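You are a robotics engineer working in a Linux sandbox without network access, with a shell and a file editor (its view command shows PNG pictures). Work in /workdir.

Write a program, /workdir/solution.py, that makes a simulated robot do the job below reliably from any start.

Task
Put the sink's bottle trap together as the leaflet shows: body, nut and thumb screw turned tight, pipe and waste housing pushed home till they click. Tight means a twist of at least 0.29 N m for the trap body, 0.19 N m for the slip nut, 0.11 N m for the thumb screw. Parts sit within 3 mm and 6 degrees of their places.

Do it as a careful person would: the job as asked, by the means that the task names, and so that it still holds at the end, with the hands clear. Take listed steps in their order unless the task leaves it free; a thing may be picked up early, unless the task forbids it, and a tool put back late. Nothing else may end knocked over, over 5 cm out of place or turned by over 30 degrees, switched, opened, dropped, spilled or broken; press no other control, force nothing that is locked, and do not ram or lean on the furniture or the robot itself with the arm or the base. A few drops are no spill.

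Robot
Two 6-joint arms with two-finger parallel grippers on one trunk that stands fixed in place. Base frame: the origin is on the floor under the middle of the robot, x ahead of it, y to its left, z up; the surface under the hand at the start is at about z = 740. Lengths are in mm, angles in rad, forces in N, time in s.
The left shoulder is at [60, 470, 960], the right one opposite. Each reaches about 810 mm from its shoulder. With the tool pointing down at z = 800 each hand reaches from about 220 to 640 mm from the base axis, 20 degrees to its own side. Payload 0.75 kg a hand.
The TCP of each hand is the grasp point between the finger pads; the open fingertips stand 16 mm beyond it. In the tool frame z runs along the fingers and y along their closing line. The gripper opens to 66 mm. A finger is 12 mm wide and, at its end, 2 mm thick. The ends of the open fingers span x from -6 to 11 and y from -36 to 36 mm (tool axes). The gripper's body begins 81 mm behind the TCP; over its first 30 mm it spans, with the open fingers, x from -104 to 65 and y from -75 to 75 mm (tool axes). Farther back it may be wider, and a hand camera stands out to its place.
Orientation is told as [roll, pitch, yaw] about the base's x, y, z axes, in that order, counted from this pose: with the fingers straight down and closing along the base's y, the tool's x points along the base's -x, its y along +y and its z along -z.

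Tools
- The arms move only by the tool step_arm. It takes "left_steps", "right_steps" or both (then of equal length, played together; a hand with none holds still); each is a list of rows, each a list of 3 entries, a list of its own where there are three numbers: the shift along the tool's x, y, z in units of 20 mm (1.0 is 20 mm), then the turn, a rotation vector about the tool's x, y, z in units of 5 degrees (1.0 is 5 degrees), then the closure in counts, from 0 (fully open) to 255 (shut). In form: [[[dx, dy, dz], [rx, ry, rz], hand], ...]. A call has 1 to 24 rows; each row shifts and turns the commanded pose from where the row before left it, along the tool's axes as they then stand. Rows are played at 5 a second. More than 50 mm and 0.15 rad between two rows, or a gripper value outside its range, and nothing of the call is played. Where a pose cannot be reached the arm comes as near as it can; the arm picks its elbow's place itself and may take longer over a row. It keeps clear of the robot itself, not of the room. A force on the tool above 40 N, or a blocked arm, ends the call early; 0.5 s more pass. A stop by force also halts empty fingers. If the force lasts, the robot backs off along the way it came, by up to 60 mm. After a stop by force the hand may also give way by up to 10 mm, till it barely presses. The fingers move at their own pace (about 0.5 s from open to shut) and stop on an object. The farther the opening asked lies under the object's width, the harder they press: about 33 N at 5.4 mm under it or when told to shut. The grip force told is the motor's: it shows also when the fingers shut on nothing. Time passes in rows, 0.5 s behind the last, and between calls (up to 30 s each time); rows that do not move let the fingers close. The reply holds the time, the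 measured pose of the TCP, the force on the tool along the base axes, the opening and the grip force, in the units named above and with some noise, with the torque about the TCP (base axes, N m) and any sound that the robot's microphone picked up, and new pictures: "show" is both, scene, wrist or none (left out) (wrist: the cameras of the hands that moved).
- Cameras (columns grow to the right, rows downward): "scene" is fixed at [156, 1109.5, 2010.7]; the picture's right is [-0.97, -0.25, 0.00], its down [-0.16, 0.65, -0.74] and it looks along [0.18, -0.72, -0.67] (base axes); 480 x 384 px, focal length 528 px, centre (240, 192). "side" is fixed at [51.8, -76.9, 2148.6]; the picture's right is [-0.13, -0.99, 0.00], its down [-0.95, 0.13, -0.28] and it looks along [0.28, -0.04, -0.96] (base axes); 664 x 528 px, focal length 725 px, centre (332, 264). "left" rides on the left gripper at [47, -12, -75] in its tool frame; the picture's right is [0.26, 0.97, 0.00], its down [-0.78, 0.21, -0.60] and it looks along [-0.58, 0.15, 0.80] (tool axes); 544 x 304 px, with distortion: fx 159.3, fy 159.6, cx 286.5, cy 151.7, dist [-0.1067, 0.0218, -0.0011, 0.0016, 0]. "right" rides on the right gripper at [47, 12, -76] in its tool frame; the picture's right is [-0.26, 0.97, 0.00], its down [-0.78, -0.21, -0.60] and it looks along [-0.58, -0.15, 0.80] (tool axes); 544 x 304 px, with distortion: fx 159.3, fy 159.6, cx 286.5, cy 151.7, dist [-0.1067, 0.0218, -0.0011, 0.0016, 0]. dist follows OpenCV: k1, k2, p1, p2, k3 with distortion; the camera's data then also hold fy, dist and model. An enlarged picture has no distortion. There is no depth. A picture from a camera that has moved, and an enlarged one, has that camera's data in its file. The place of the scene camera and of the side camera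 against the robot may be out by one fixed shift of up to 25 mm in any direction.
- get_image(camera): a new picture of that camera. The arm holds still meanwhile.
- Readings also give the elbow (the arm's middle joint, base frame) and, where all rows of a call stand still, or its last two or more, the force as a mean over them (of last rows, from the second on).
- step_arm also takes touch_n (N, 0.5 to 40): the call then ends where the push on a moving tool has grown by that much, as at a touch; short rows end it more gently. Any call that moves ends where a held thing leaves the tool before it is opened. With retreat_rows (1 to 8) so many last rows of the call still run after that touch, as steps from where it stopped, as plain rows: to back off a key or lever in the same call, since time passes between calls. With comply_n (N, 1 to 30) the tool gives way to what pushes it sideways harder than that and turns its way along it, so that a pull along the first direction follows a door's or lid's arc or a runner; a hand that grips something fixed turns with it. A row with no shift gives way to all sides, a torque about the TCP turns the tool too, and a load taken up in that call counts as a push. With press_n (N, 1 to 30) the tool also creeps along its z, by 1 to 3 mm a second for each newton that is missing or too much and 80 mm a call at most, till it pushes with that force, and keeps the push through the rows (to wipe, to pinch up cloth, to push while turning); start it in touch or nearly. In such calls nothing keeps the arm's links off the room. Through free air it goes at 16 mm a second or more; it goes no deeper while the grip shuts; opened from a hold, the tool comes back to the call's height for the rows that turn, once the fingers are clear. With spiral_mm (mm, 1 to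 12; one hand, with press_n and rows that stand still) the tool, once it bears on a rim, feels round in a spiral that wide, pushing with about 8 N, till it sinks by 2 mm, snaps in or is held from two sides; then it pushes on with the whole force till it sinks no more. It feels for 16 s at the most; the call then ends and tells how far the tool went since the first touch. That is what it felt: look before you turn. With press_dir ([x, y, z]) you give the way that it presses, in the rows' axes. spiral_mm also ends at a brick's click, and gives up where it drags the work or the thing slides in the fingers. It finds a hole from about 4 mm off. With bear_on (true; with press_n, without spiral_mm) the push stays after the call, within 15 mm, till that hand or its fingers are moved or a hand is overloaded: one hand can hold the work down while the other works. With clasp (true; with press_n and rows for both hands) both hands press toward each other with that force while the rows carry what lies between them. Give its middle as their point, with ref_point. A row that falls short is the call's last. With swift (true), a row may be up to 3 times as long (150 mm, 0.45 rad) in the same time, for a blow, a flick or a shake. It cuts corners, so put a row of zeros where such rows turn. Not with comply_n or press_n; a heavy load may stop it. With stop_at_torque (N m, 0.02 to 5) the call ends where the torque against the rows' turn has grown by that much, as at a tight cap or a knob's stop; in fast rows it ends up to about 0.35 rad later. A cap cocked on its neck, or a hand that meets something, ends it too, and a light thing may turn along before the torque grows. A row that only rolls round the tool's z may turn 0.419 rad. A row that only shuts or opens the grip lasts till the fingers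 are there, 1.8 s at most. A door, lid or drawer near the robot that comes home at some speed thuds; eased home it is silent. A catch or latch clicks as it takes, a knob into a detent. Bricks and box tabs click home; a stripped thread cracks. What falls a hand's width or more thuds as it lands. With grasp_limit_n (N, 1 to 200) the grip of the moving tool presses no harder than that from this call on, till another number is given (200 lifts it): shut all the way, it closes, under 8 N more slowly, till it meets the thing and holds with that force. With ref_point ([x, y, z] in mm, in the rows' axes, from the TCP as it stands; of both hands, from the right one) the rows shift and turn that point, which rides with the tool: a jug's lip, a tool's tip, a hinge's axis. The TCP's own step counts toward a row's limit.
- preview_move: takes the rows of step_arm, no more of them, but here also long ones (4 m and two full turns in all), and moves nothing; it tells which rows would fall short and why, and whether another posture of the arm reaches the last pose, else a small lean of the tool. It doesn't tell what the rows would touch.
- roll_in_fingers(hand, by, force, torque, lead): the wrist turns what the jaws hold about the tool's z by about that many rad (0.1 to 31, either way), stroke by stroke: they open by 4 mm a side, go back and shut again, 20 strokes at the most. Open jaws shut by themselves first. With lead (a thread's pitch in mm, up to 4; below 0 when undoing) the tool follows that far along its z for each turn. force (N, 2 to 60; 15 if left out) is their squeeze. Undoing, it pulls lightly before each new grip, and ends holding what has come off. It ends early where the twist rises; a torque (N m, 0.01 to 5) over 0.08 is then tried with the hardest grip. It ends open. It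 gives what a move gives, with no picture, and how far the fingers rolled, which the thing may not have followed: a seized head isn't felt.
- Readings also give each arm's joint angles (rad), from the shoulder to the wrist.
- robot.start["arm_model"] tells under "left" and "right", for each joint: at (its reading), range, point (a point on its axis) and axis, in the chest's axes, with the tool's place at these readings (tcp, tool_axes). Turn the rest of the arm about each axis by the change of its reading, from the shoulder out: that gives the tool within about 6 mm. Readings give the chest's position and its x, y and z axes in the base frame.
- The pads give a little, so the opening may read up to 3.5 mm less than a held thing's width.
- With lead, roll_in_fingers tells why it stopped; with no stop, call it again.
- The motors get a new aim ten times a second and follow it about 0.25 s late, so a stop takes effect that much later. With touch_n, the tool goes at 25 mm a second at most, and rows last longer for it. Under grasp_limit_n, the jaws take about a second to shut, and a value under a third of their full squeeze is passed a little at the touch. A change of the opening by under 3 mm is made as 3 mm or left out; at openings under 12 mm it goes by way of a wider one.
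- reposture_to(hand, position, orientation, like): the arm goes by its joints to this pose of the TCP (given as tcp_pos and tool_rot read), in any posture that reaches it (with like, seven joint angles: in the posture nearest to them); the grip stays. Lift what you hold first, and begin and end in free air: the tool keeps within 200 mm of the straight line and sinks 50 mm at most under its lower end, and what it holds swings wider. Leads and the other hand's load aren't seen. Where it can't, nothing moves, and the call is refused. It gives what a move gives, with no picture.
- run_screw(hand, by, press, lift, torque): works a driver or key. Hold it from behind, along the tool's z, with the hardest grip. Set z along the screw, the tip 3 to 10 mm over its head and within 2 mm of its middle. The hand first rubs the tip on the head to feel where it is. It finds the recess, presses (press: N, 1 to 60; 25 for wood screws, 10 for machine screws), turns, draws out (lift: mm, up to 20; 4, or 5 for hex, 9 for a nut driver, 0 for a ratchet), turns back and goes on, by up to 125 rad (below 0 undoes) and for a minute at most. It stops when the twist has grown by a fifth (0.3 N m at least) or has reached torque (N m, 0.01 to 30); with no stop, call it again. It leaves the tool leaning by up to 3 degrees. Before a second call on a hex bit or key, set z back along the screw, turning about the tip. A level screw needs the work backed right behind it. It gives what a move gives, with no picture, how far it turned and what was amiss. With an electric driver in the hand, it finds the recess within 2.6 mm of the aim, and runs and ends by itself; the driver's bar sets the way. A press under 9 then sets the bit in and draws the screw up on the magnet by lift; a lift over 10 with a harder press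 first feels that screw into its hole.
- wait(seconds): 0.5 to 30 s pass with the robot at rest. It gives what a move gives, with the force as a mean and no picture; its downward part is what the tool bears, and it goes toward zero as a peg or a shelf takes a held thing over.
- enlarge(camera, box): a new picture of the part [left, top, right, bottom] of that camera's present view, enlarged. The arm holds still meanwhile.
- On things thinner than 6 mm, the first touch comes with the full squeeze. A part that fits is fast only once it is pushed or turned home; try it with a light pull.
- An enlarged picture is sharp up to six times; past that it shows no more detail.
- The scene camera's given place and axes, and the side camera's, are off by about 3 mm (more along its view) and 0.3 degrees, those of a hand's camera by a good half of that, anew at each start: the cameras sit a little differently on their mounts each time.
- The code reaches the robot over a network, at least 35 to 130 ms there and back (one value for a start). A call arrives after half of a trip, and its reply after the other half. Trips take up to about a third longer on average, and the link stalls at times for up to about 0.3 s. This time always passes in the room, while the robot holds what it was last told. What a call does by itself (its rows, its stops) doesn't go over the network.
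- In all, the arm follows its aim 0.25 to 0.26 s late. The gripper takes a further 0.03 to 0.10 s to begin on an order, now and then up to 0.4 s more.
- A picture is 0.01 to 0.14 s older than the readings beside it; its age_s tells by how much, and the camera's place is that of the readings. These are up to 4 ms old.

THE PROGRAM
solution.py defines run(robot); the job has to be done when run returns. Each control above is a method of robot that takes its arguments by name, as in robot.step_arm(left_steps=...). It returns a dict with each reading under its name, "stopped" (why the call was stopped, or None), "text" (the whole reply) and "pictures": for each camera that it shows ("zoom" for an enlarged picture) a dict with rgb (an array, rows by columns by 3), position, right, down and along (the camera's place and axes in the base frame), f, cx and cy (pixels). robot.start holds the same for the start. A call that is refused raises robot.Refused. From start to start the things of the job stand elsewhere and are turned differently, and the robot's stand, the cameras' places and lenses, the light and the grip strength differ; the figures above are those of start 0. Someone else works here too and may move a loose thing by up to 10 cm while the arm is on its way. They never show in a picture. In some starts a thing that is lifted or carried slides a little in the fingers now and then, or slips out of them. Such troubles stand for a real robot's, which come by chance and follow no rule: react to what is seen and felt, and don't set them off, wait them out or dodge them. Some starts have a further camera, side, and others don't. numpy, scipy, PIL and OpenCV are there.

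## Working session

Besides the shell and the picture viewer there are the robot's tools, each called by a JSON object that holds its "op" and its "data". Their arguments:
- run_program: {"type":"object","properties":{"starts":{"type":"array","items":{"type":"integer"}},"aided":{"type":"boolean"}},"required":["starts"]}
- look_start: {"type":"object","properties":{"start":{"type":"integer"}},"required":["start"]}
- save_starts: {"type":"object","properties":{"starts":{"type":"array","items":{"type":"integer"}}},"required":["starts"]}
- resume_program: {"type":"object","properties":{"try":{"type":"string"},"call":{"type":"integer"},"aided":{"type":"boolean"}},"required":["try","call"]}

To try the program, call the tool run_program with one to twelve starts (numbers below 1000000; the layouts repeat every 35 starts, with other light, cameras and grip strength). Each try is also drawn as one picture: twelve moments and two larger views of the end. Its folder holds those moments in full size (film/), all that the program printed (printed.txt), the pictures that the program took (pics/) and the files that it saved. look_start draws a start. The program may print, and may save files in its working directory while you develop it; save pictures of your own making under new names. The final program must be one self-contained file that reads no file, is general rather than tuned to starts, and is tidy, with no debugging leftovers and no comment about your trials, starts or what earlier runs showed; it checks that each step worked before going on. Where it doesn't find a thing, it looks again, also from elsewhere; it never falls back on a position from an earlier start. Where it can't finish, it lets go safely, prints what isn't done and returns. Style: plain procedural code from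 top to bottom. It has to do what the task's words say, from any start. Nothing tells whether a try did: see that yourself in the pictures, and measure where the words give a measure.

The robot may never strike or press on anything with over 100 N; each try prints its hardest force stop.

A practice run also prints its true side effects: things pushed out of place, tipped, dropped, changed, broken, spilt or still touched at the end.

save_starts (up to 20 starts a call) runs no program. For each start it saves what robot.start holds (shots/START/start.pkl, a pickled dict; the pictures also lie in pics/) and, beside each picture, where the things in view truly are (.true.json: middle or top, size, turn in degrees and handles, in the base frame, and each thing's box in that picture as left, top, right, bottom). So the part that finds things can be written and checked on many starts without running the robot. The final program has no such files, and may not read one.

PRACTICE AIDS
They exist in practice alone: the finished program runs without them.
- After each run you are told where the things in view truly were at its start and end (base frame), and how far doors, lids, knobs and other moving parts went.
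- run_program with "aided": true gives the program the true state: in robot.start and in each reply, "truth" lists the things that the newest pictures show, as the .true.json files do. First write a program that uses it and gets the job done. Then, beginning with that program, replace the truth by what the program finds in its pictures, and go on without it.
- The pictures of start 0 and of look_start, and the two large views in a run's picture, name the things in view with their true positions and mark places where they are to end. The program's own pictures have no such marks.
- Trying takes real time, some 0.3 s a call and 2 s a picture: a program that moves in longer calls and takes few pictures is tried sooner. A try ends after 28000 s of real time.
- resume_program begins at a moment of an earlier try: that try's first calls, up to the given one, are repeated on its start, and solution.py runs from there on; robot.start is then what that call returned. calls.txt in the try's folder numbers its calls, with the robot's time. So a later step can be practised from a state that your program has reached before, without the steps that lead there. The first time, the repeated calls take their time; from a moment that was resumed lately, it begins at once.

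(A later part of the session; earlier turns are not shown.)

```bash
cd /workdir && cat src/1_geometry.py src/2_parts.py src/4_motion.py
```

```text
"""Puts the bottle trap together in the leaflet's order.

The hand cameras find the parts by fitting their outlines. Every fit also refines a model of
each arm's own errors, so that the arms can be steered by their joint readings.
Lengths are in mm, angles in rad, poses are 4x4 matrices.
"""
import itertools
from types import SimpleNamespace as Record

import cv2
import numpy as np
from numpy.linalg import norm
from scipy.spatial import ConvexHull
from scipy.spatial.transform import Rotation

# ---------------------------------------------------------------- geometry

X, Y, Z = np.eye(3)
PI = np.pi


def rot(vector):
    return cv2.Rodrigues(np.array(vector, float))[0]


def rotvec(matrix):
    return cv2.Rodrigues(np.array(matrix[:3, :3]))[0].ravel()


def frame(turn=np.eye(3), place=(0, 0, 0)):
    pose = np.eye(4)
    pose[:3, :3], pose[:3, 3] = turn, place
    return pose


def shift(vector):
    return frame(place=vector)


def inv(pose):
    return frame(pose[:3, :3].T, -pose[:3, 3] @ pose[:3, :3])


def apply(pose, points):
    return np.asarray(points) @ pose[:3, :3].T + pose[:3, 3]


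def unit(vector):
    return vector / (norm(vector, axis=-1, keepdims=True) + 1e-12)


def skew(v):
    return np.array([[0, -v[2], v[1]], [v[2], 0, -v[0]], [-v[1], v[0], 0]])


def angle(a, b):
    return np.arccos(np.clip(unit(a) @ unit(b), -1, 1))


def swing(a, b):
    """The shortest turn that takes direction a to b."""
    return rot(unit(np.cross(a, b)) * angle(a, b))


def heading(yaw):
    return np.array([np.cos(yaw), np.sin(yaw), 0])


def twisted(pose, twist, about):
    """The pose shifted by twist[:3] and turned by twist[3:] about a point."""
    turn = rot(twist[3:])
    return frame(turn, about + twist[:3] - turn @ about) @ pose


def twist_to(a, b):
    """The twist about pose a's origin that leads to pose b."""
    return np.r_[b[:3, 3] - a[:3, 3], rotvec(b @ inv(a))]


def between(a, b, count):
    """So many poses that lead evenly from a to b."""
    return [twisted(a, twist_to(a, b) * (k + 1) / count, a[:3, 3]) for k in range(count)]


def carry_twist(source, target):
    """Maps a twist about one point to the same motion told about another point."""
    matrix = np.eye(6)
    matrix[:3, 3:] = skew(source - target)
    return matrix


def turn_twist(turn):
    matrix = np.zeros((6, 6))
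    matrix[:3, :3] = matrix[3:, 3:] = turn
    return matrix


def pointing(yaw, tilt=0.0, spin=0.0):
    """Tool axes: fingers down, then raised by tilt toward yaw, then rolled by spin."""
    return rot(Z * yaw) @ rot(Y * (PI - tilt)) @ rot(Z * spin)


# ---------------------------------------------------------------- the arms

HANDS = ("left", "right")
HELPER, WORKER = HANDS
OTHER = {"left": "right", "right": "left"}
SIDE = {"left": 1, "right": -1}
SHOULDER = {hand: np.array([60.0, 470 * SIDE[hand], 960]) for hand in HANDS}
JOINT_AXES = (2, 1, 1, 2, 1, 2)
JOINT_SIGNS = {"left": np.array([-1, 1, 1, -1, 1, -1]), "right": np.ones(6)}
LINKS = np.array([[0, 0, 0], [59.55, 0, 300], [0, 0, 0], [0, 0, 300], [0, 0, 0], [0, 0, 199.75]])
JOINT_LOW = np.array([-3.0, -1.75, 0.42, -2.95, -1.75, -3.0])
JOINT_HIGH = np.array([3.0, 1.20, 3.05, 2.95, 2.15, 3.0])

# An arm's errors: joint offsets, shift and turn of its foot, shift and turn of its camera.
ERROR_SPREAD = np.tile([.02, .015, .015, .04, .02, .04] + [3] * 3 + [.01] * 3 + [2] * 3 + [.008] * 3, 2)
ERROR_SLOT = {"left": slice(0, 18), "right": slice(18, 36)}

state = Record()


def chain(hand, joints):
    """The tool's pose by the motors' readings, and each joint's axis and place."""
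    turn, place, axes, places = np.eye(3), SHOULDER[hand], [], []
    for value, axis, link in zip(joints, JOINT_AXES, LINKS):
        axes.append(turn[:, axis])
        places.append(place)
        turn = turn @ rot((X, Y, Z)[axis] * value)
        place = place + turn @ link
    return frame(turn, place), np.array(axes), np.array(places)


def read_pose(hand, joints):
    return chain(hand, joints)[0]


def jacobian(hand, joints):
    pose, axes, places = chain(hand, joints)
    return np.vstack([np.cross(axes, pose[:3, 3] - places).T, axes.T])


def read_joints(hand, pose):
    """The joints at which the motors would read this pose; None out of reach. For level fingers the wrist bends up."""
    wrist = apply(pose, -LINKS[5]) - SHOULDER[hand]
    upper, fore, crank = norm(LINKS[1]), norm(LINKS[3]), np.arctan2(LINKS[1, 0], LINKS[1, 2])
    cosine = (wrist @ wrist - upper ** 2 - fore ** 2) / (2 * upper * fore)
    if abs(cosine) > 1:
        return None
    bend = np.arccos(cosine)
    waist = np.arctan2(wrist[1], wrist[0])
    lean = np.arctan2(norm(wrist[:2]), wrist[2]) - np.arctan2(fore * np.sin(bend), upper + fore * cosine)
    m = (rot(Z * waist) @ rot(Y * (lean + bend))).T @ pose[:3, :3]
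    sign = 1 if pose[2, 2] < -.33 else -1
    return np.array([waist, lean - crank, bend + crank, np.arctan2(sign * m[1, 2], sign * m[0, 2]),
                     sign * np.arccos(np.clip(m[2, 2], -1, 1)), np.arctan2(sign * m[2, 1], -sign * m[2, 0])])


def joints_near(hand, joints, pose, hold):
    """The joints that read this pose, found from close ones; hold weighs keeping to those."""
    now, scale = read_pose(hand, joints), np.repeat([1 / 200, 1], 3)
    miss = np.r_[pose[:3, 3] - now[:3, 3], rotvec(pose @ inv(now))] * scale
    system = np.vstack([jacobian(hand, joints) * scale[:, None], hold * np.eye(6)])
    return joints + np.linalg.lstsq(system, np.r_[miss, np.zeros(6)], rcond=None)[0]


def foot_pose(hand):
    return twisted(np.eye(4), state.errors[ERROR_SLOT[hand]][6:12], SHOULDER[hand])


def tool_pose(hand, joints=None):
    """Where the tool truly is at these joint readings."""
    joints = state.joints[hand] if joints is None else joints
    return foot_pose(hand) @ read_pose(hand, joints + state.errors[ERROR_SLOT[hand]][:6])


def joints_for(hand, pose):
    """The joint readings that truly put the tool at this pose; None where there are none."""
    joints = read_joints(hand, inv(foot_pose(hand)) @ pose)
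    if joints is None:
        return None
    joints = joints - state.errors[ERROR_SLOT[hand]][:6]
    return joints if (joints > JOINT_LOW).all() and (joints < JOINT_HIGH).all() and abs(joints[4]) > .25 else None


def camera_mount(hand):
    mount = state.mount[hand]
    return twisted(mount, state.errors[ERROR_SLOT[hand]][12:], mount[:3, 3])


def bearing(hand, place):
    return np.arctan2(place[1] - SHOULDER[hand][1], place[0] - SHOULDER[hand][0])


def reach(hand, place):
    return norm((place - SHOULDER[hand])[:2])


# ---------------------------------------------------------------- the parts' shapes

TABLE_TOP, BOARD_TOP = 740.0, 752.0

# Sections of the round parts: radius, height, and whether that corner shows as an edge
# (-1: neither it nor the side that follows is a real outline).
PROFILES = {
    "bowl": [(0, 0, 0), (26, 0, 1), (26, 27, 0), (29, 27, 1), (29, 30, 1), (24.3, 30, 0), (24.3, 41.2, 1),
             (23, 43, 1), (20.9, 43, 1), (20.9, 3, 0), (0, 3, 0)],
    "seal": [(25, 0, 0), (28.5, 0, 1), (28.5, 3, 1), (25, 3, 1)],
    "body": [(25.4, 0, 1), (28.5, 0, 1), (28.5, 14.2, 1), (27.8, 14.2, 0), (27.7, 59.7, 1), (25.6, 61.7, 1),
             (23.1, 61.7, 0), (23.1, 78, 1), (20.7, 78, 1), (20.7, 75.7, 0), (16.4, 75.7, 1), (16.4, 58, 0),
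             (24.7, 58, 0)],
    "washer": [(16.4, 0, 0), (20.5, 0, 1), (20.5, 6, 1), (17.5, 6, 1), (16.4, 5, 1)],
    "nut": [(24.2, 0, 1), (27.5, 0, 1), (27.5, 18, 1), (26.5, 19, 0), (18, 19, 1), (16.4, 18, 0), (16.4, 16, 1),
            (24.2, 16, 0)],
    "pipe": [(13, 0, 1), (15, 0, 1), (16, 1.2, 1), (16, 67, 0), (19, 67, 1), (19, 71, 1), (16, 71, 0),
             (16, 83.8, 1), (15, 85, 1), (13, 85, 1)],
    "housing": [(16.7, 0, 0), (19.8, 0, 1), (19.8, 18.4, 0), (28.5, 27, 1), (28.5, 36, 1), (21.2, 36, 0),
                (21.2, 38, 1), (20.4, 39, 1), (18.2, 39, 1), (18.2, 20, 0)],
    "gasket": [(22, 0, 1), (28.5, 0, 1), (28.5, 4, 1), (22, 4, 1)],
    "strainer": [(3.8, 0, 0), (17, 0, 1), (17, 9.5, 0), (29, 9.5, 1), (29, 11, 0), (28.2, 12, 1), (16.4, 12, 1),
                 (15.6, 11, 0), (15.6, 2, 0), (3.8, 2, 1)],
    "screw": [(0, 0, 0), (2, 0, 1), (3, 1, 0), (3, 14, 0), (7, 14, 1), (7, 25, 0), (12, 25, 1), (12, 36.2, 1),
              (11, 37, 1), (0, 37, 0)],
    "block": [(3.7, 0, 0), (15, 0, -1), (15, 16, 0), (3.7, 16, 1)],
    **{ring + " peg": [(0, 0, 0), (radius, 0, 0), (radius, 12, 0), (radius - 1, 13, 1), (0, 13, 0)]
       for ring, radius in (("seal", 23.6), ("washer", 15.3), ("gasket", 20.8))},
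}
FIXTURES = {"seal peg": (-60, 130), "washer peg": (-60, 220), "gasket peg": (-60, -130), "block": (-10, -310)}
BOARD_HALF, TABLE_HALF = np.array([170, 380]), 640
OUTLET = [(12.4, 20, 0), (16.1, 20, 0), (16.1, 51.6, 1), (12.4, 51.6, 1)]
BOSS = [(3, 20, 0), (7, 20, -1), (7, 28, 1), (3.3, 28, 1)]


def make_shape(pieces, lines=()):
    """Round pieces, each with its pose in the shape's frame, and straight edges."""
    pieces = [(np.array(profile, float), pose) for profile, pose in pieces]
    rims = [apply(pose, [r * heading(yaw) + z * Z for r, z, _ in profile for yaw in np.arange(16) * PI / 8])
            for profile, pose in pieces]
    points = np.vstack(rims + [np.array(line) for line in lines])
    hull = points[ConvexHull(points).vertices]
    middle = Z * (hull[:, 2].min() + hull[:, 2].max()) / 2
    drums = [(inv(pose), np.array([(max(a[0], b[0]), a[1], b[1]) for a, b in zip(profile, profile[1:]) if b[1] > a[1]]))
             for profile, pose in pieces]
    return Record(pieces=pieces, lines=lines, hull=hull, drums=drums, middle=middle, height=hull[:, 2].max(),
                  size=norm(hull - middle, axis=1).max())


def part_shape(name):
    pieces, lines = [(PROFILES[name], np.eye(4))], []
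    if name == "body":
        pieces.append((OUTLET, frame(rot(Y * PI / 2), Z * 37.7)))
    if name == "housing":
        pieces.append((BOSS, np.eye(4)))
    if name == "block":
        corners = [21.2 * heading(PI / 4 + k * PI / 2) + 16 * Z for k in range(5)]
        lines = list(zip(corners, corners[1:]))
    return make_shape(pieces, lines)


SHAPES = {name: part_shape(name) for name in PROFILES}


def ray_hits(shape, origins, ways):
    """How far along each ray it crosses the shape's faces (nan for a miss)."""
    found = []
    for profile, pose in shape.pieces:
        a, b = profile[:, :2], np.roll(profile[:, :2], -1, 0)
        flat = a[:, 1] == b[:, 1]
        slope = (b[:, 0] - a[:, 0]) / np.where(flat, 1, b[:, 1] - a[:, 1])
        px, py, pz = apply(inv(pose), origins).T[:, :, None]
        dx, dy, dz = (ways @ pose[:3, :3]).T[:, :, None]
        r0, r1 = a[:, 0] + slope * (pz - a[:, 1]), slope * dz
        qa, qb, qc = dx * dx + dy * dy - r1 * r1, px * dx + py * dy - r0 * r1, px * px + py * py - r0 * r0
        with np.errstate(all="ignore"):
            root = np.sqrt(qb * qb - qa * qc)
            for t in ((root - qb) / qa, (-root - qb) / qa):
                z = pz + t * dz
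                found.append(np.where(~flat & ((z - a[:, 1]) * (z - b[:, 1]) <= 0), t, np.nan))
            t = (a[flat, 1] - pz) / dz
            r = np.hypot(px + t * dx, py + t * dy)
            found.append(np.where((r - a[flat, 0]) * (r - b[flat, 0]) <= 0, t, np.nan))
    return np.hstack(found)


def piece_edges(profile, eye, gap):
    """Rows of point, direction and outward normal along a round piece's rims and flanks."""
    sides = np.roll(profile[:, :2], -1, 0) - profile[:, :2]
    lengths = norm(sides, axis=1)
    normals = np.c_[sides[:, 1], -sides[:, 0]] / lengths[:, None]
    rows = []
    for i, (r, z, shows) in enumerate(profile):
        if shows > 0:
            count = max(12, int(2 * PI * r / gap))
            yaw = np.arange(count) * 2 * PI / count
            out = np.stack([np.cos(yaw), np.sin(yaw), 0 * yaw], 1)
            corner = normals[i] + normals[i - 1]
            rows.append(np.stack([r * out + z * Z, out @ skew(-Z), corner[0] * out + corner[1] * Z], 1))
        if shows >= 0 and normals[i, 0] > .3 and lengths[i] > 1.2:
            cosine = (r - normals[i, 1] / normals[i, 0] * (eye[2] - z)) / (norm(eye[:2]) + 1e-9)
            for sign in (1, -1) if abs(cosine) < 1 else ():
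                out = heading(np.arctan2(eye[1], eye[0]) + sign * np.arccos(cosine))
                along = sides[i, 0] * out + sides[i, 1] * Z
                count = max(1, int(lengths[i] / gap))
                flank = np.tile([r * out + z * Z, along / lengths[i], normals[i, 0] * out + normals[i, 1] * Z],
                                (count, 1, 1))
                flank[:, 0] += (np.arange(count)[:, None] + .5) / count * along
                rows.append(flank)
    return np.concatenate(rows)


def outline(shape, pose, gap):
    """The edges that a camera sees of a shape at this pose in its frame: points, directions, weights."""
    eye = inv(pose)[:3, 3]
    rows = []
    for profile, place in shape.pieces:
        rows.append(piece_edges(profile, apply(inv(place), eye), gap) @ place[:3, :3].T)
        rows[-1][:, 0] += place[:3, 3]
    for a, b in shape.lines:
        rows.append([[point, unit(b - a), Z] for point in np.linspace(a, b, int(norm(b - a) / gap))])
    points, ways, normals = np.concatenate(rows).transpose(1, 0, 2)
    hits = ray_hits(shape, points + .03 * normals, unit(eye - points))
    seen = ~(hits > 0).any(1)
    weights = np.where(~(hits < 0).any(1), 1, np.where((hits > -1.5).any(1), .4, .8))
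    return apply(pose, points[seen]), ways[seen] @ pose[:3, :3].T, weights[seen]


# A finger's corners in the tool frame, y counted outward from its pad.
FINGER = np.array([(x, y, z) for xs, ys, z in (((-6, 8), (0, 3), 16), ((-19, 19), (2, 28), -40), ((-21, 21), (0, 42), -70))
                   for x in xs for y in ys], float)


def finger_points(width):
    """Points on the outside of each finger, the closer together the nearer its tip."""
    rims = [np.vstack([rim, (rim[:2] + rim[2:]) / 2]) for rim in FINGER.reshape(3, 4, 3)]
    points = np.vstack([rims[0] + (rims[1] - rims[0]) * part for part in (0, .07, .15, .25, .35, .5, .7, 1)] + rims[2:])
    return [(points + Y * width / 2) * [1, sign, 1] - .7 * Y for sign in (1, -1)]


# ---------------------------------------------------------------- where things are

def new_thing(name, pose, spread, hand=None):
    """A belief about a part's pose: in the room, or in the tool frame of the hand that holds it."""
    shape = state.shapes[name]
    spread = np.array(spread, float)
    return Record(name=name, shape=shape, hand=hand, guess=pose, spread=spread, twist=np.zeros(6), sightings=[],
                  pivot=12 * Z if hand else apply(pose, shape.middle), gain=np.zeros((6, 36)), cov=np.diag(spread ** 2))


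def own_pose(thing):
    return twisted(thing.guess, thing.twist, thing.pivot)


def pose_of(thing):
    return tool_pose(thing.hand) @ own_pose(thing) if thing.hand else own_pose(thing)


def middle_of(thing):
    return apply(pose_of(thing), thing.shape.middle)


def arm_effect(hand, joints, point):
    """How a point that rides on the tool moves with the arm's joint and foot errors."""
    _, axes, places = chain(hand, joints + state.errors[ERROR_SLOT[hand]][:6])
    return np.hstack([np.vstack([np.cross(axes, point - places).T, axes.T]), carry_twist(SHOULDER[hand], point)])


def expected_view(thing, view):
    """The thing's pose in a camera's frame, and how that depends on the arms' errors and its own."""
    tool = tool_pose(view.hand, view.joints[view.hand])
    camera = tool @ camera_mount(view.hand)
    parent = tool_pose(thing.hand, view.joints[thing.hand]) if thing.hand else np.eye(4)
    pose = parent @ own_pose(thing)
    middle = apply(pose, thing.shape.middle)
    by_arms = np.zeros((6, 36))
    by_arms[:, ERROR_SLOT[view.hand]] = -np.hstack([arm_effect(view.hand, view.joints[view.hand], middle),
                                                    carry_twist(camera[:3, 3], middle) @ turn_twist(tool[:3, :3])])
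    if thing.hand:
        by_arms[:, ERROR_SLOT[thing.hand]][:, :12] += arm_effect(thing.hand, view.joints[thing.hand], middle)
    by_own = carry_twist(apply(parent, thing.pivot + thing.twist[:3]), middle) @ turn_twist(parent[:3, :3])
    to_camera = turn_twist(camera[:3, :3].T)
    return inv(camera) @ pose, to_camera @ by_arms, to_camera @ by_own


def pose_gap(shape, a, b):
    """The twist about the shape's middle that leads from pose b to pose a."""
    return np.r_[apply(a, shape.middle) - apply(b, shape.middle), rotvec(a @ inv(b))]


def adjust(rounds=2):
    """Fits the arms' errors and the things' poses to all sightings so far."""
    for _ in range(rounds):
        normal, pull = np.diag(ERROR_SPREAD ** -2), -state.errors / ERROR_SPREAD ** 2
        for thing in state.sighted:
            block, side = np.zeros((42, 42)), np.zeros(42)
            for sighting in thing.sightings:
                pose, by_arms, by_own = expected_view(thing, sighting)
                miss = sighting.offset - pose_gap(thing.shape, pose, sighting.pose)
                sighting.misfit = miss @ sighting.weight @ miss
                effect = np.hstack([by_arms, by_own])
                weighed = effect.T @ sighting.weight / (1 + sighting.age * sighting.misfit / 20)
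                block += weighed @ effect
                side += weighed @ miss
                sighting.age = 1
            thing.cov = np.linalg.inv(block[36:, 36:] + np.diag(thing.spread ** -2))
            thing.gain = thing.cov @ block[36:, :36]
            step = thing.cov @ (side[36:] - thing.twist / thing.spread ** 2)
            thing.twist = thing.twist + step
            normal += block[:36, :36] - block[:36, 36:] @ thing.gain
            pull += side[:36] - block[:36, 36:] @ step
        state.errors_cov = np.linalg.inv(normal)
        step = state.errors_cov @ pull
        state.errors = state.errors + step
        for thing in state.sighted:
            thing.twist = thing.twist - thing.gain @ step


def add_sighting(thing, sighting):
    if not thing.sightings:
        state.sighted.append(thing)
        if not thing.hand:  # Where on the table a part was expected tells nothing about the arms.
            thing.spread[:2] = 30
    thing.sightings.append(sighting)
    adjust()


# ---------------------------------------------------------------- moving

OPEN = 66.0
STAND_EDGE = np.array([205, 833])  # x and z of the upper front edge of the robot's own stand
PARKED = {hand: np.array([.1 * SIDE[hand], -.45, 1.8, 0, 1.79, 0]) for hand in HANDS}
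JOINT_STIFFNESS = np.array([43, 265, 227, 10, 37, 10]) * 1e3  # N mm for each rad that a joint is off its aim

# The gripper behind its fingers, as balls in the tool frame: x, y, z, radius.
GRIPPER_BALLS = np.array(
    [(x, y, z, 15) for x in (-10, 12) for y in (-62, -31, 0, 31, 62) for z in (-94, -112)]
    + [(-84, 0, -104, 27), (-50, 0, -120, 22), (47, 0, -82, 18), (0, 0, -140, 34), (0, 0, -172, 34), (0, 0, -200, 38)],
    float)


class Trouble(Exception):
    """A step did not go as planned."""


class Lost(Trouble):
    """A part is not where it was believed to be."""

    def __init__(self, name):
        super().__init__(f"the {name} is not where it was")
        self.name = name


def arm_balls(hand, joints, width):
    """Centres and radii of balls that stand for the fingers, the gripper and the forearm."""
    tool, _, places = chain(hand, joints + state.errors[ERROR_SLOT[hand]][:6])
    fingers = np.vstack(finger_points(width))
    centres = np.vstack([apply(tool, fingers), apply(tool, GRIPPER_BALLS[:, :3]), np.linspace(places[4], places[2], 7)[1:]])
    return apply(foot_pose(hand), centres), np.r_[np.zeros(len(fingers)), GRIPPER_BALLS[:, 3], [42] * 6]


def held_by(hand):
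    return next((thing for thing in state.things.values() if thing.hand == hand), None)


def distance_to(thing, points):
    """Distance from points to the drums that enclose the thing."""
    distances, local = [], apply(inv(pose_of(thing)), points)
    for to_piece, drums in thing.shape.drums:
        x, y, z = apply(to_piece, local).T[:, :, None]
        out = np.array([np.hypot(x, y) - drums[:, 0], np.maximum(z - drums[:, 2], drums[:, 1] - z)])
        distances.append(norm(np.maximum(out, 0), axis=0) + np.minimum(out.max(0), 0))
    return np.hstack(distances).min(1)


def clearance(hand, joints, width=None, spare=(), at_work=False):
    """The least room between an arm with its load and the board, the leaflet, the things and the robot.

    At work, the load is not counted and the fingers may come right down to the table."""
    centres, radii = arm_balls(hand, joints, state.width[hand] if width is None else width)
    load = held_by(hand)
    if load and not at_work:
        points = apply(tool_pose(hand, joints) @ own_pose(load), load.shape.hull)
        centres, radii = np.vstack([centres, points]), np.r_[radii, np.zeros(len(points))]
    floor = BOARD_TOP + (43 if "bowl" in state.things else state.shapes["bowl"].height)
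    room = centres[:, 2] - (np.where(radii == 0, TABLE_TOP - 50, BOARD_TOP) if at_work else floor)
    beyond = centres[:, 0] - state.leaflet_x - .36 * (np.minimum(centres[:, 2], 1005) - TABLE_TOP)
    room = np.minimum(room, np.maximum.reduce([-beyond, centres[:, 2] - 1010, state.leaflet_y - centres[:, 1]]))
    room = np.minimum(room, norm(np.maximum(centres[:, ::2] - STAND_EDGE, 0), axis=1))
    ahead, aside, _ = apply(inv(state.board), centres).T
    room = np.minimum(room, np.maximum(TABLE_HALF + aside, -60 - ahead))  # A cabinet stands past the table's right end.
    for thing in state.things.values():
        if thing is not load and thing.name not in spare:
            if (norm(centres - middle_of(thing), axis=1) - radii).min() < thing.shape.size + 40:
                room = np.minimum(room, distance_to(thing, centres))
    if "arm" not in spare:
        others, sizes = arm_balls(OTHER[hand], state.joints[OTHER[hand]], state.width[OTHER[hand]])
        room = np.minimum(room, (norm(centres[:, None] - others, axis=2) - sizes).min(1) - 5)
    return min((room - radii).min(), 40)


def note(reply):
    """Keeps the readings of a reply; the tool's pose gives the joints their last digits."""
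    for hand in HANDS:
        roll, pitch, yaw = reply[hand + "_tool_rot"]
        turn = rot(Z * yaw) @ rot(Y * pitch) @ rot(X * roll) @ pointing(0)
        joints = np.array(reply[hand + "_joint angles"])[[0, 1, 3, 4, 5, 6]] * JOINT_SIGNS[hand]
        state.joints[hand] = joints_near(hand, joints, frame(turn, reply[hand + "_tcp_pos"]), 1)
        state.width[hand] = reply[hand + "_gripper_width"]
    state.reply = reply
    state.heard += "".join(line for line in reply["text"].splitlines() if line.startswith("heard"))


def order(hand, aim, control, /, **arguments):
    """Calls a control of the robot that is to leave the arm with this aim. Tells whether it got there."""
    try:
        note(control(**arguments))
    except state.robot.Refused as refusal:
        raise Trouble(f"a move was refused: {refusal}")
    went = not state.reply["stopped"] and "out of reach" not in state.reply["text"]
    state.aim[hand] = aim if went else read_pose(hand, state.joints[hand])
    if "left the tool" in state.reply["text"] and held_by(hand):
        raise Lost(held_by(hand).name)
    return went


def play(hand, aims, **options):
    """Sends the arm's aim through these poses (as the motors read them). Tells whether it got through."""
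    poses, rows, closure = [state.aim[hand]], [], int(round(255 * (1 - state.opening[hand] / OPEN)))
    for aim in aims:
        twist = twist_to(poses[-1], aim)
        only_rolls = norm(twist[3:] @ aim[:3, :2]) < 1e-9
        poses += between(poses[-1], aim, int(max(norm(twist[:3]) / 49, norm(twist[3:]) / (.41 if only_rolls else .147))) + 1)
    for before, after in zip(poses, poses[1:]):
        step = inv(before) @ after
        rows.append([np.round(step[:3, 3] / 20, 6).tolist(), np.round(np.degrees(rotvec(step)) / 5, 6).tolist(), closure])
    return all(order(hand, poses[:first + 25][-1], state.robot.step_arm, **{hand + "_steps": rows[first:first + 24]}, **options)
               for first in range(0, len(rows), 24))


def pause(hand, rows=1):
    play(hand, [state.aim[hand]] * rows)


def joint_path(hand, corners, stride):
    """Joint readings along straight legs in joint space, easing in and out, each step a legal row."""
    dense = np.vstack([corners[:1]] + [np.linspace(a, b, 13)[1:] for a, b in zip(corners, corners[1:])])
    poses = [read_pose(hand, joints) for joints in dense]
    steps = [max(norm(a[:3, 3] - b[:3, 3]) / stride, norm(rotvec(inv(a) @ b)) / .125, np.abs(turn).max() / .2, 1e-6)
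             for a, b, turn in zip(poses, poses[1:], np.diff(dense, axis=0))]
    gone = np.r_[0, np.cumsum(steps)]
    count = int(gone[-1] + 2.2)
    pace = np.minimum(1, .45 * np.minimum(np.arange(count) + 1, count - np.arange(count)))
    stops = np.cumsum(pace) / pace.sum() * gone[-1]
    return np.array([np.interp(stops, gone, column) for column in dense.T]).T


def raised(hand, joints, lift):
    """Joints with the tool this much higher, drawn in toward the shoulder if the reach asks for it."""
    pose = tool_pose(hand, joints)
    for back in (0, .3, .7, 1.2):
        higher = joints_for(hand, shift(lift * (Z - back * heading(joints[0]))) @ pose)
        if higher is not None and np.abs(higher - joints).max() < 1:
            return higher
    return joints - [0, lift / 500, 0, 0, 0, 0]


def routes(hand, start, goal):
    """Ways for the joints to go, from the most direct to ever wider detours."""
    for a, b in ((0, 0), (40, 0), (0, 40), (40, 40), (110, 30), (30, 110), (110, 110), (230, 40), (40, 230), (230, 230)):
        yield [start, raised(hand, start, a), raised(hand, goal, b), goal]
    for lift in (60, 200):
        yield [start, raised(hand, start, lift), PARKED[hand], raised(hand, goal, lift), goal]
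    chance = np.random.default_rng(0)
    for spread in np.linspace(.03, .25, 150):
        a, b = (raised(hand, end, chance.uniform(20, 200)) + chance.normal(0, spread, 6) for end in (start, goal))
        middle = (raised(hand, (a + b) / 2, chance.uniform(0, 200)) + spread * 4 * PARKED[hand]) / (1 + spread * 4)
        yield [start, *np.clip([a, middle, b], JOINT_LOW, JOINT_HIGH), goal]


def find_path(hand, goal):
    start = state.joints[hand]
    ends = [(tool_pose(hand, joints)[:3, 3], clearance(hand, joints)) for joints in (start, goal)]
    for route in map(np.array, routes(hand, start, goal)):
        if route[:, 4].min() < .1:  # The wrist passes through its straight pose only in the arm's own plane.
            route[1:-1, [3, 5]] = 0
        for joints in joint_path(hand, route, 15):
            place = tool_pose(hand, joints)[:3, 3]
            if clearance(hand, joints) < min([22] + [room - 3 + .2 * norm(place - end) for end, room in ends]):
                break
        else:
            return joint_path(hand, route, 20 if held_by(hand) else 36)
    raise Trouble(f"the {hand} arm has no free way")


def movable(hand):
    """What can be moved out of this hand's way: the other arm, unless it has hold of something."""
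    return ["arm"] if state.grip[OTHER[hand]] is None else []


def flip_wrist(hand, joints):
    """Takes the wrist through its straight pose to these joints; rows of poses tend to get stuck there."""
    pose = read_pose(hand, joints)
    return order(hand, pose, state.robot.reposture_to, hand=hand, position=pose[:3, 3].tolist(),
                 orientation=Rotation.from_matrix(pose[:3, :3] @ pointing(0).T).as_euler("xyz").tolist(),
                 like=np.insert(joints * JOINT_SIGNS[hand], 2, 0).tolist())


def follow(hand, path):
    path = [state.joints[hand], *(joints for joints in path if abs(joints[4]) > .24), path[-1]]
    for index, (_, leg) in enumerate(itertools.groupby(path, lambda joints: joints[4] > 0)):
        leg = list(leg)
        if index and not flip_wrist(hand, leg[0]) or not play(hand, [read_pose(hand, joints) for joints in leg]):
            raise Trouble(f"the {hand} arm was stopped on its way")


def park(hand):
    if np.abs(state.joints[hand] - PARKED[hand]).max() > .2:
        follow(hand, find_path(hand, PARKED[hand]))


def travel(hand, goal):
    """Takes an arm to these joints through free air. The other one makes way unless it has hold of something."""
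    if movable(hand):
        park(OTHER[hand])
    follow(hand, find_path(hand, goal))


def slide(hand, vector, stride=8.0, **options):
    """Shifts the arm's aim along a straight line without turning it."""
    count = int(norm(vector) / stride) + 1
    return play(hand, [shift(vector * (k + 1) / count) @ state.aim[hand] for k in range(count)], **options)


def start_up(robot):
    state.robot, state.joints, state.width, state.heard, state.drag = robot, {}, {}, "", .1
    note(robot.start)
    state.lens = robot.start["pictures"]
    state.aim = {hand: read_pose(hand, state.joints[hand]) for hand in HANDS}
    state.mount = {hand: inv(state.aim[hand]) @ picture_pose(state.lens[hand]) for hand in HANDS}
    state.opening, state.grip = dict.fromkeys(HANDS, OPEN), dict.fromkeys(HANDS)
    state.errors, state.errors_cov = np.zeros(36), np.diag(ERROR_SPREAD ** 2)
    state.things, state.sighted, state.wood, state.done = {}, [], {}, []
    state.shapes, state.holds, state.on_pegs = dict(SHAPES), dict(HOLDS), set(RINGS)
    state.board, state.leaflet_x, state.leaflet_y = shift([450, 0, BOARD_TOP]), 570, -1000
```

```bash
cd /workdir && cat src/5_looking.py
```

```text
# ---------------------------------------------------------------- looking

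# Views of a part: the turn of the line of sight from the arm's bearing, its tilt and the hand's roll.
VIEWS_ROUND = ((0, .3, 0), (.6, .7, 1.3), (-.6, .7, -1.3), (0, .1, -2.5), (1.3, .9, 0), (-1.3, .9, 0), (PI, .3, 2.3))
NUDGED = [5, 5, 1, .02, .02, .1]
SHOVED = [4, 4, .3, .008, .008, .1]
SLID = [2, 1, 3, .04, .12, .08]
SETTLED = [3, 3, 3, .06, .06, .2]
PINCHED = [3, 1, .7, .15, .15, .1]


def viewing_pose(hand, target, distance, yaw, tilt, spin, inward=.15):
    """The tool pose from which its camera sees the target past the fingers, looking along yaw and tilt."""
    camera = camera_mount(hand)[:3, 3]
    sight = unit(Z - inward * unit(camera * [1, 1, 0]))
    turn = pointing(yaw, tilt, spin) @ swing(sight, Z)
    return frame(turn, target - turn @ (camera + distance * sight))


def nearer_hand(place):
    """The hand that is to look at a place: the nearer one, unless only the other one is empty."""
    return min(HANDS, key=lambda hand: reach(hand, place) + 330 * bool(state.grip[hand]))


def overviews(hand, places):
    """Pictures from high above, each of about 450 by 230 mm of the table, round those places that can be seen so."""
    views = []
    for place in places:
        target = np.r_[place[:2], BOARD_TOP]
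        yaw = bearing(hand, target)
        for tilt in np.arange(0, 1, .1):
            joints = joints_for(hand, viewing_pose(hand, target, 400, yaw, tilt, yaw + .26 * SIDE[hand], .06))
            if joints is not None and clearance(hand, joints, spare=movable(hand)) > 30:
                travel(hand, joints)
                views.append(snapshot(hand, [170, 0, 404, 131]))
                break
    return views


def face(hand, target, wish, distance=180):
    """Brings the hand's camera to the free place nearest to the wished view of a point."""
    offsets = sorted(itertools.product(range(-4, 5), range(-3, 5), range(-3, 4), range(4)), key=norm)
    for offset in offsets:
        turn, tilt, spin, farther = np.r_[wish, distance] + np.multiply(offset, [.3, .15, .5, 25])
        joints = joints_for(hand, viewing_pose(hand, target, farther, bearing(hand, target) + turn, tilt, spin))
        if joints is not None and joints[4] > 0 and clearance(hand, joints, spare=movable(hand)) > 28:
            return travel(hand, joints)
    raise Trouble("a part cannot be looked at closely")


def picture_of(hand, place, radius):
    return snapshot(hand, box_around(hand, place + radius * np.vstack([np.eye(3), -np.eye(3)])))


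def picture_with(hand, names, margin=10):
    points = np.vstack([apply(pose_of(state.things[name]), state.things[name].shape.hull) for name in names])
    return snapshot(hand, box_around(hand, np.vstack([points + margin * way for way in (X, -X, Y, -Y)])))


def fits(thing, sighting):
    """Whether a sighting is to be trusted. Less is asked of the stack, whose joints are a little out of true."""
    return sighting.support > (.57 if thing.hand or thing.name == "bowl" else .62) and sighting.share > .2 and sighting.surprise < 30


def sight(view, name, spread=None, guesses=()):
    """Tells whether the picture shows the thing where it is believed, or within spread of that or of a guess.
    Keeps what it shows."""
    thing = state.things[name]
    others = [other for other in state.things.values() if other is not thing]
    sighting = match(view, thing, others)
    seen = fits(thing, sighting)
    for pose in [own_pose(thing), *guesses] if spread is not None else ():
        moved = new_thing(name, pose, spread, thing.hand)
        second = match(view, moved, others)
        if fits(moved, second) and (not seen or second.support > sighting.support + .03):
            thing, sighting, seen = moved, second, True
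    if seen:
        state.things[name] = thing
        add_sighting(thing, sighting)
    return seen


def askew(pose, lean, offset):
    """The pose shifted by offset and tipped by lean toward each of eight sides."""
    return [pose @ frame(rot(lean * np.cross(Z, way)), offset * way) for way in map(heading, np.arange(8) * PI / 4)]


def set_level(thing):
    """A part found standing on the board or the table stands level there, which tells the arms' tilt."""
    pose = own_pose(thing)
    for level in [BOARD_TOP + PEG_HEIGHT] if thing.name in state.on_pegs else [BOARD_TOP, TABLE_TOP]:
        if angle(pose[:3, 2], Z) < .05 and abs(pose[2, 3] - level) < (15 if thing.name in state.on_pegs else 4):
            upright = frame(rot(np.cross(pose[:3, 2], Z)) @ pose[:3, :3], np.r_[pose[:2, 3], level])
            thing.guess, thing.pivot = upright, apply(upright, thing.shape.middle)
            thing.twist, thing.spread = pose_gap(thing.shape, pose, upright), np.array([30, 30, .5, .01, .01, .2])
            adjust()


def identify(hand, place, names, views=2):
    """Looks closely at a place from several sides and keeps whichever of these parts lies there."""
    face(hand, place, VIEWS_ROUND[0], 150 + max(state.shapes[name].size for name in names))
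    view = picture_of(hand, place, 35 + max(state.shapes[name].size for name in names))
    spots = [place + 25 * heading(k * PI / 2) for k in range(4)] if views > 2 else [place]
    for leans in (RESTS, dict.fromkeys(names, range(0, 181, 15))):
        found = [c for c in candidates(view, {name: leans[name] for name in names}, spots)
                 if c.merit > .2 and c.sighting.support > .67 and (views > 2 or is_vacant(c))]
        if found:
            break
    else:
        return False
    best = max(found, key=lambda c: c.merit * c.sighting.support ** 6)
    thing = state.things[best.name] = new_thing(best.name, best.pose, [30, 30, 30, .3, .3, .3])
    add_sighting(thing, best.sighting)
    for wish in VIEWS_ROUND[1:] if len(state.things) % 2 else VIEWS_ROUND[2:0:-1] + VIEWS_ROUND[3:]:
        face(hand, middle_of(thing), wish)
        sight(picture_with(hand, [best.name], 25 if views > 2 else 10), best.name)
        if len(thing.sightings) >= views:
            break
    if len(thing.sightings) < 2:
        state.sighted.pop()
        del state.things[best.name]
        adjust()
        return False
    set_level(thing)
    return True


def is_vacant(candidate):
    """Whether a part could rest at the candidate's pose: on the table, before the leaflet and not inside another."""
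    lowest = apply(candidate.pose, state.shapes[candidate.name].hull)[:, 2].min()
    x, y, _ = candidate.place
    return (TABLE_TOP - 12 < lowest < BOARD_TOP + 20 and abs(y - state.board[1, 3]) < TABLE_HALF - 60
            and (x < state.leaflet_x + 20 or y < state.leaflet_y)
            and all(norm((middle_of(thing) - candidate.place)[:2]) > 25 for thing in state.things.values()
                    if thing.name in RESTS))


def pick_out(views, names, rests, close_views=2):
    """Goes to the likeliest places in these pictures, best first, till all these parts are identified."""
    wanted = {name: RESTS[name][:rests] for name in names if name not in state.things}
    found = [c for view in views for c in candidates(view, wanted)]
    tried = []
    for c in sorted(found, key=lambda c: -c.merit):
        missing = [name for name in names if name not in state.things]
        if (c.name in missing and c.merit > .08 and len(tried) < 3 + len(wanted) and (close_views > 2 or is_vacant(c))
                and all(norm((c.place - place)[:2]) > 20 for place in tried)):
            tried.append(c.place)
            identify(c.sighting.hand if close_views > 2 else nearer_hand(c.place), c.place, missing, close_views)
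    return all(name in state.things for name in names)


def sweep(hand, offset=0):
    """Overviews of this hand's half of the table."""
    near, far = (40, 300) if hand == "left" else (-170, -430)
    return overviews(hand, np.array([(330, far), (490, far), (490, near), (330, near)]) + offset)


def search(names, rests=None, close_views=2, hands=HANDS):
    """Sweeps the table from changing places till these parts are found."""
    for offset in ((-50, 60), (60, -70), (0, 130)):
        if all(name in state.things for name in names):
            return
        pick_out([view for hand in hands for view in sweep(hand, offset)], names, rests, close_views)
    missing = [name for name in names if name not in state.things]
    if missing:
        raise Trouble("cannot find the " + " and the ".join(missing))


def find_again(name, guesses=()):
    """Looks for a part that was not seen at its place: from other sides, then round that place, then everywhere."""
    place, seen = middle_of(state.things[name]), 0
    hand = nearer_hand(place)
    guesses = [*guesses, *(shift(14 * heading(k * PI / 3)) @ pose_of(state.things[name]) for k in range(6))]
    for wish in VIEWS_ROUND[:3]:
        face(hand, place, wish, 150 + state.shapes[name].size)
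        seen += sight(picture_with(hand, [name], 25), name, None if seen else SETTLED, guesses)
        if seen == 2:
            return
    if name not in FIXTURES:
        state.on_pegs.discard(name)
        del state.things[name]
        pick_out(overviews(hand, [place - 60 * X, place + 60 * X]), [name], None)
        search([name])


def set_board(turn, ring):
    """Places the board by a ring on its peg, and behind it the room that the leaflet may take up."""
    state.board = frame(turn, middle_of(state.things[ring]) * [1, 1, 0] - turn @ [*FIXTURES[ring + " peg"], -BOARD_TOP])
    state.leaflet_x, state.leaflet_y = state.board[:2, 3] + [190, -80]


def locate_board():
    """Places the board, its pegs and its block by the rings on the pegs."""
    known = np.array([FIXTURES[name + " peg"] for name in RINGS])
    seen = np.array([middle_of(state.things[name])[:2] for name in RINGS])
    pairs = sorted(itertools.combinations(range(3), 2), key=lambda p: -norm(known[p[0]] - known[p[1]]))
    for i, j in pairs:
        along = (seen[i] - seen[j]) / (known[i] - known[j])[1]
        if abs(norm(along) - 1) < .03 and abs(along[0]) < .1:
            break
    turn = rot(Z * np.arctan2(-along[0], along[1]))
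    set_board(turn, RINGS[i])
    for name, place in FIXTURES.items():
        state.things[name] = new_thing(name, state.board @ shift([*place, 0]), [5, 5, 1, .005, .005, .03])


def survey():
    """Learns each arm's errors on a coloured ring, then finds the board and all the other parts."""
    views = {}
    for hand in HANDS:
        park(hand)
    for hand, ring in (("left", "washer"), ("right", "gasket")):
        views[hand] = sweep(hand)
        state.wood[hand] = wood_tint(views[hand])
        pick_out(views[hand], [ring], 1, len(VIEWS_ROUND))
        search([ring], 1, len(VIEWS_ROUND), [hand])
    set_board(np.eye(3), "gasket")
    pick_out(views["left"] + views["right"], list(RESTS), 1)
    search(list(RESTS))
    far_hand = OTHER[state.things["bowl"].sightings[0].hand]
    for wish in VIEWS_ROUND[:2]:
        face(far_hand, middle_of(state.things["bowl"]), wish)
        sight(picture_with(far_hand, ["bowl"], 20), "bowl")
    locate_board()
```

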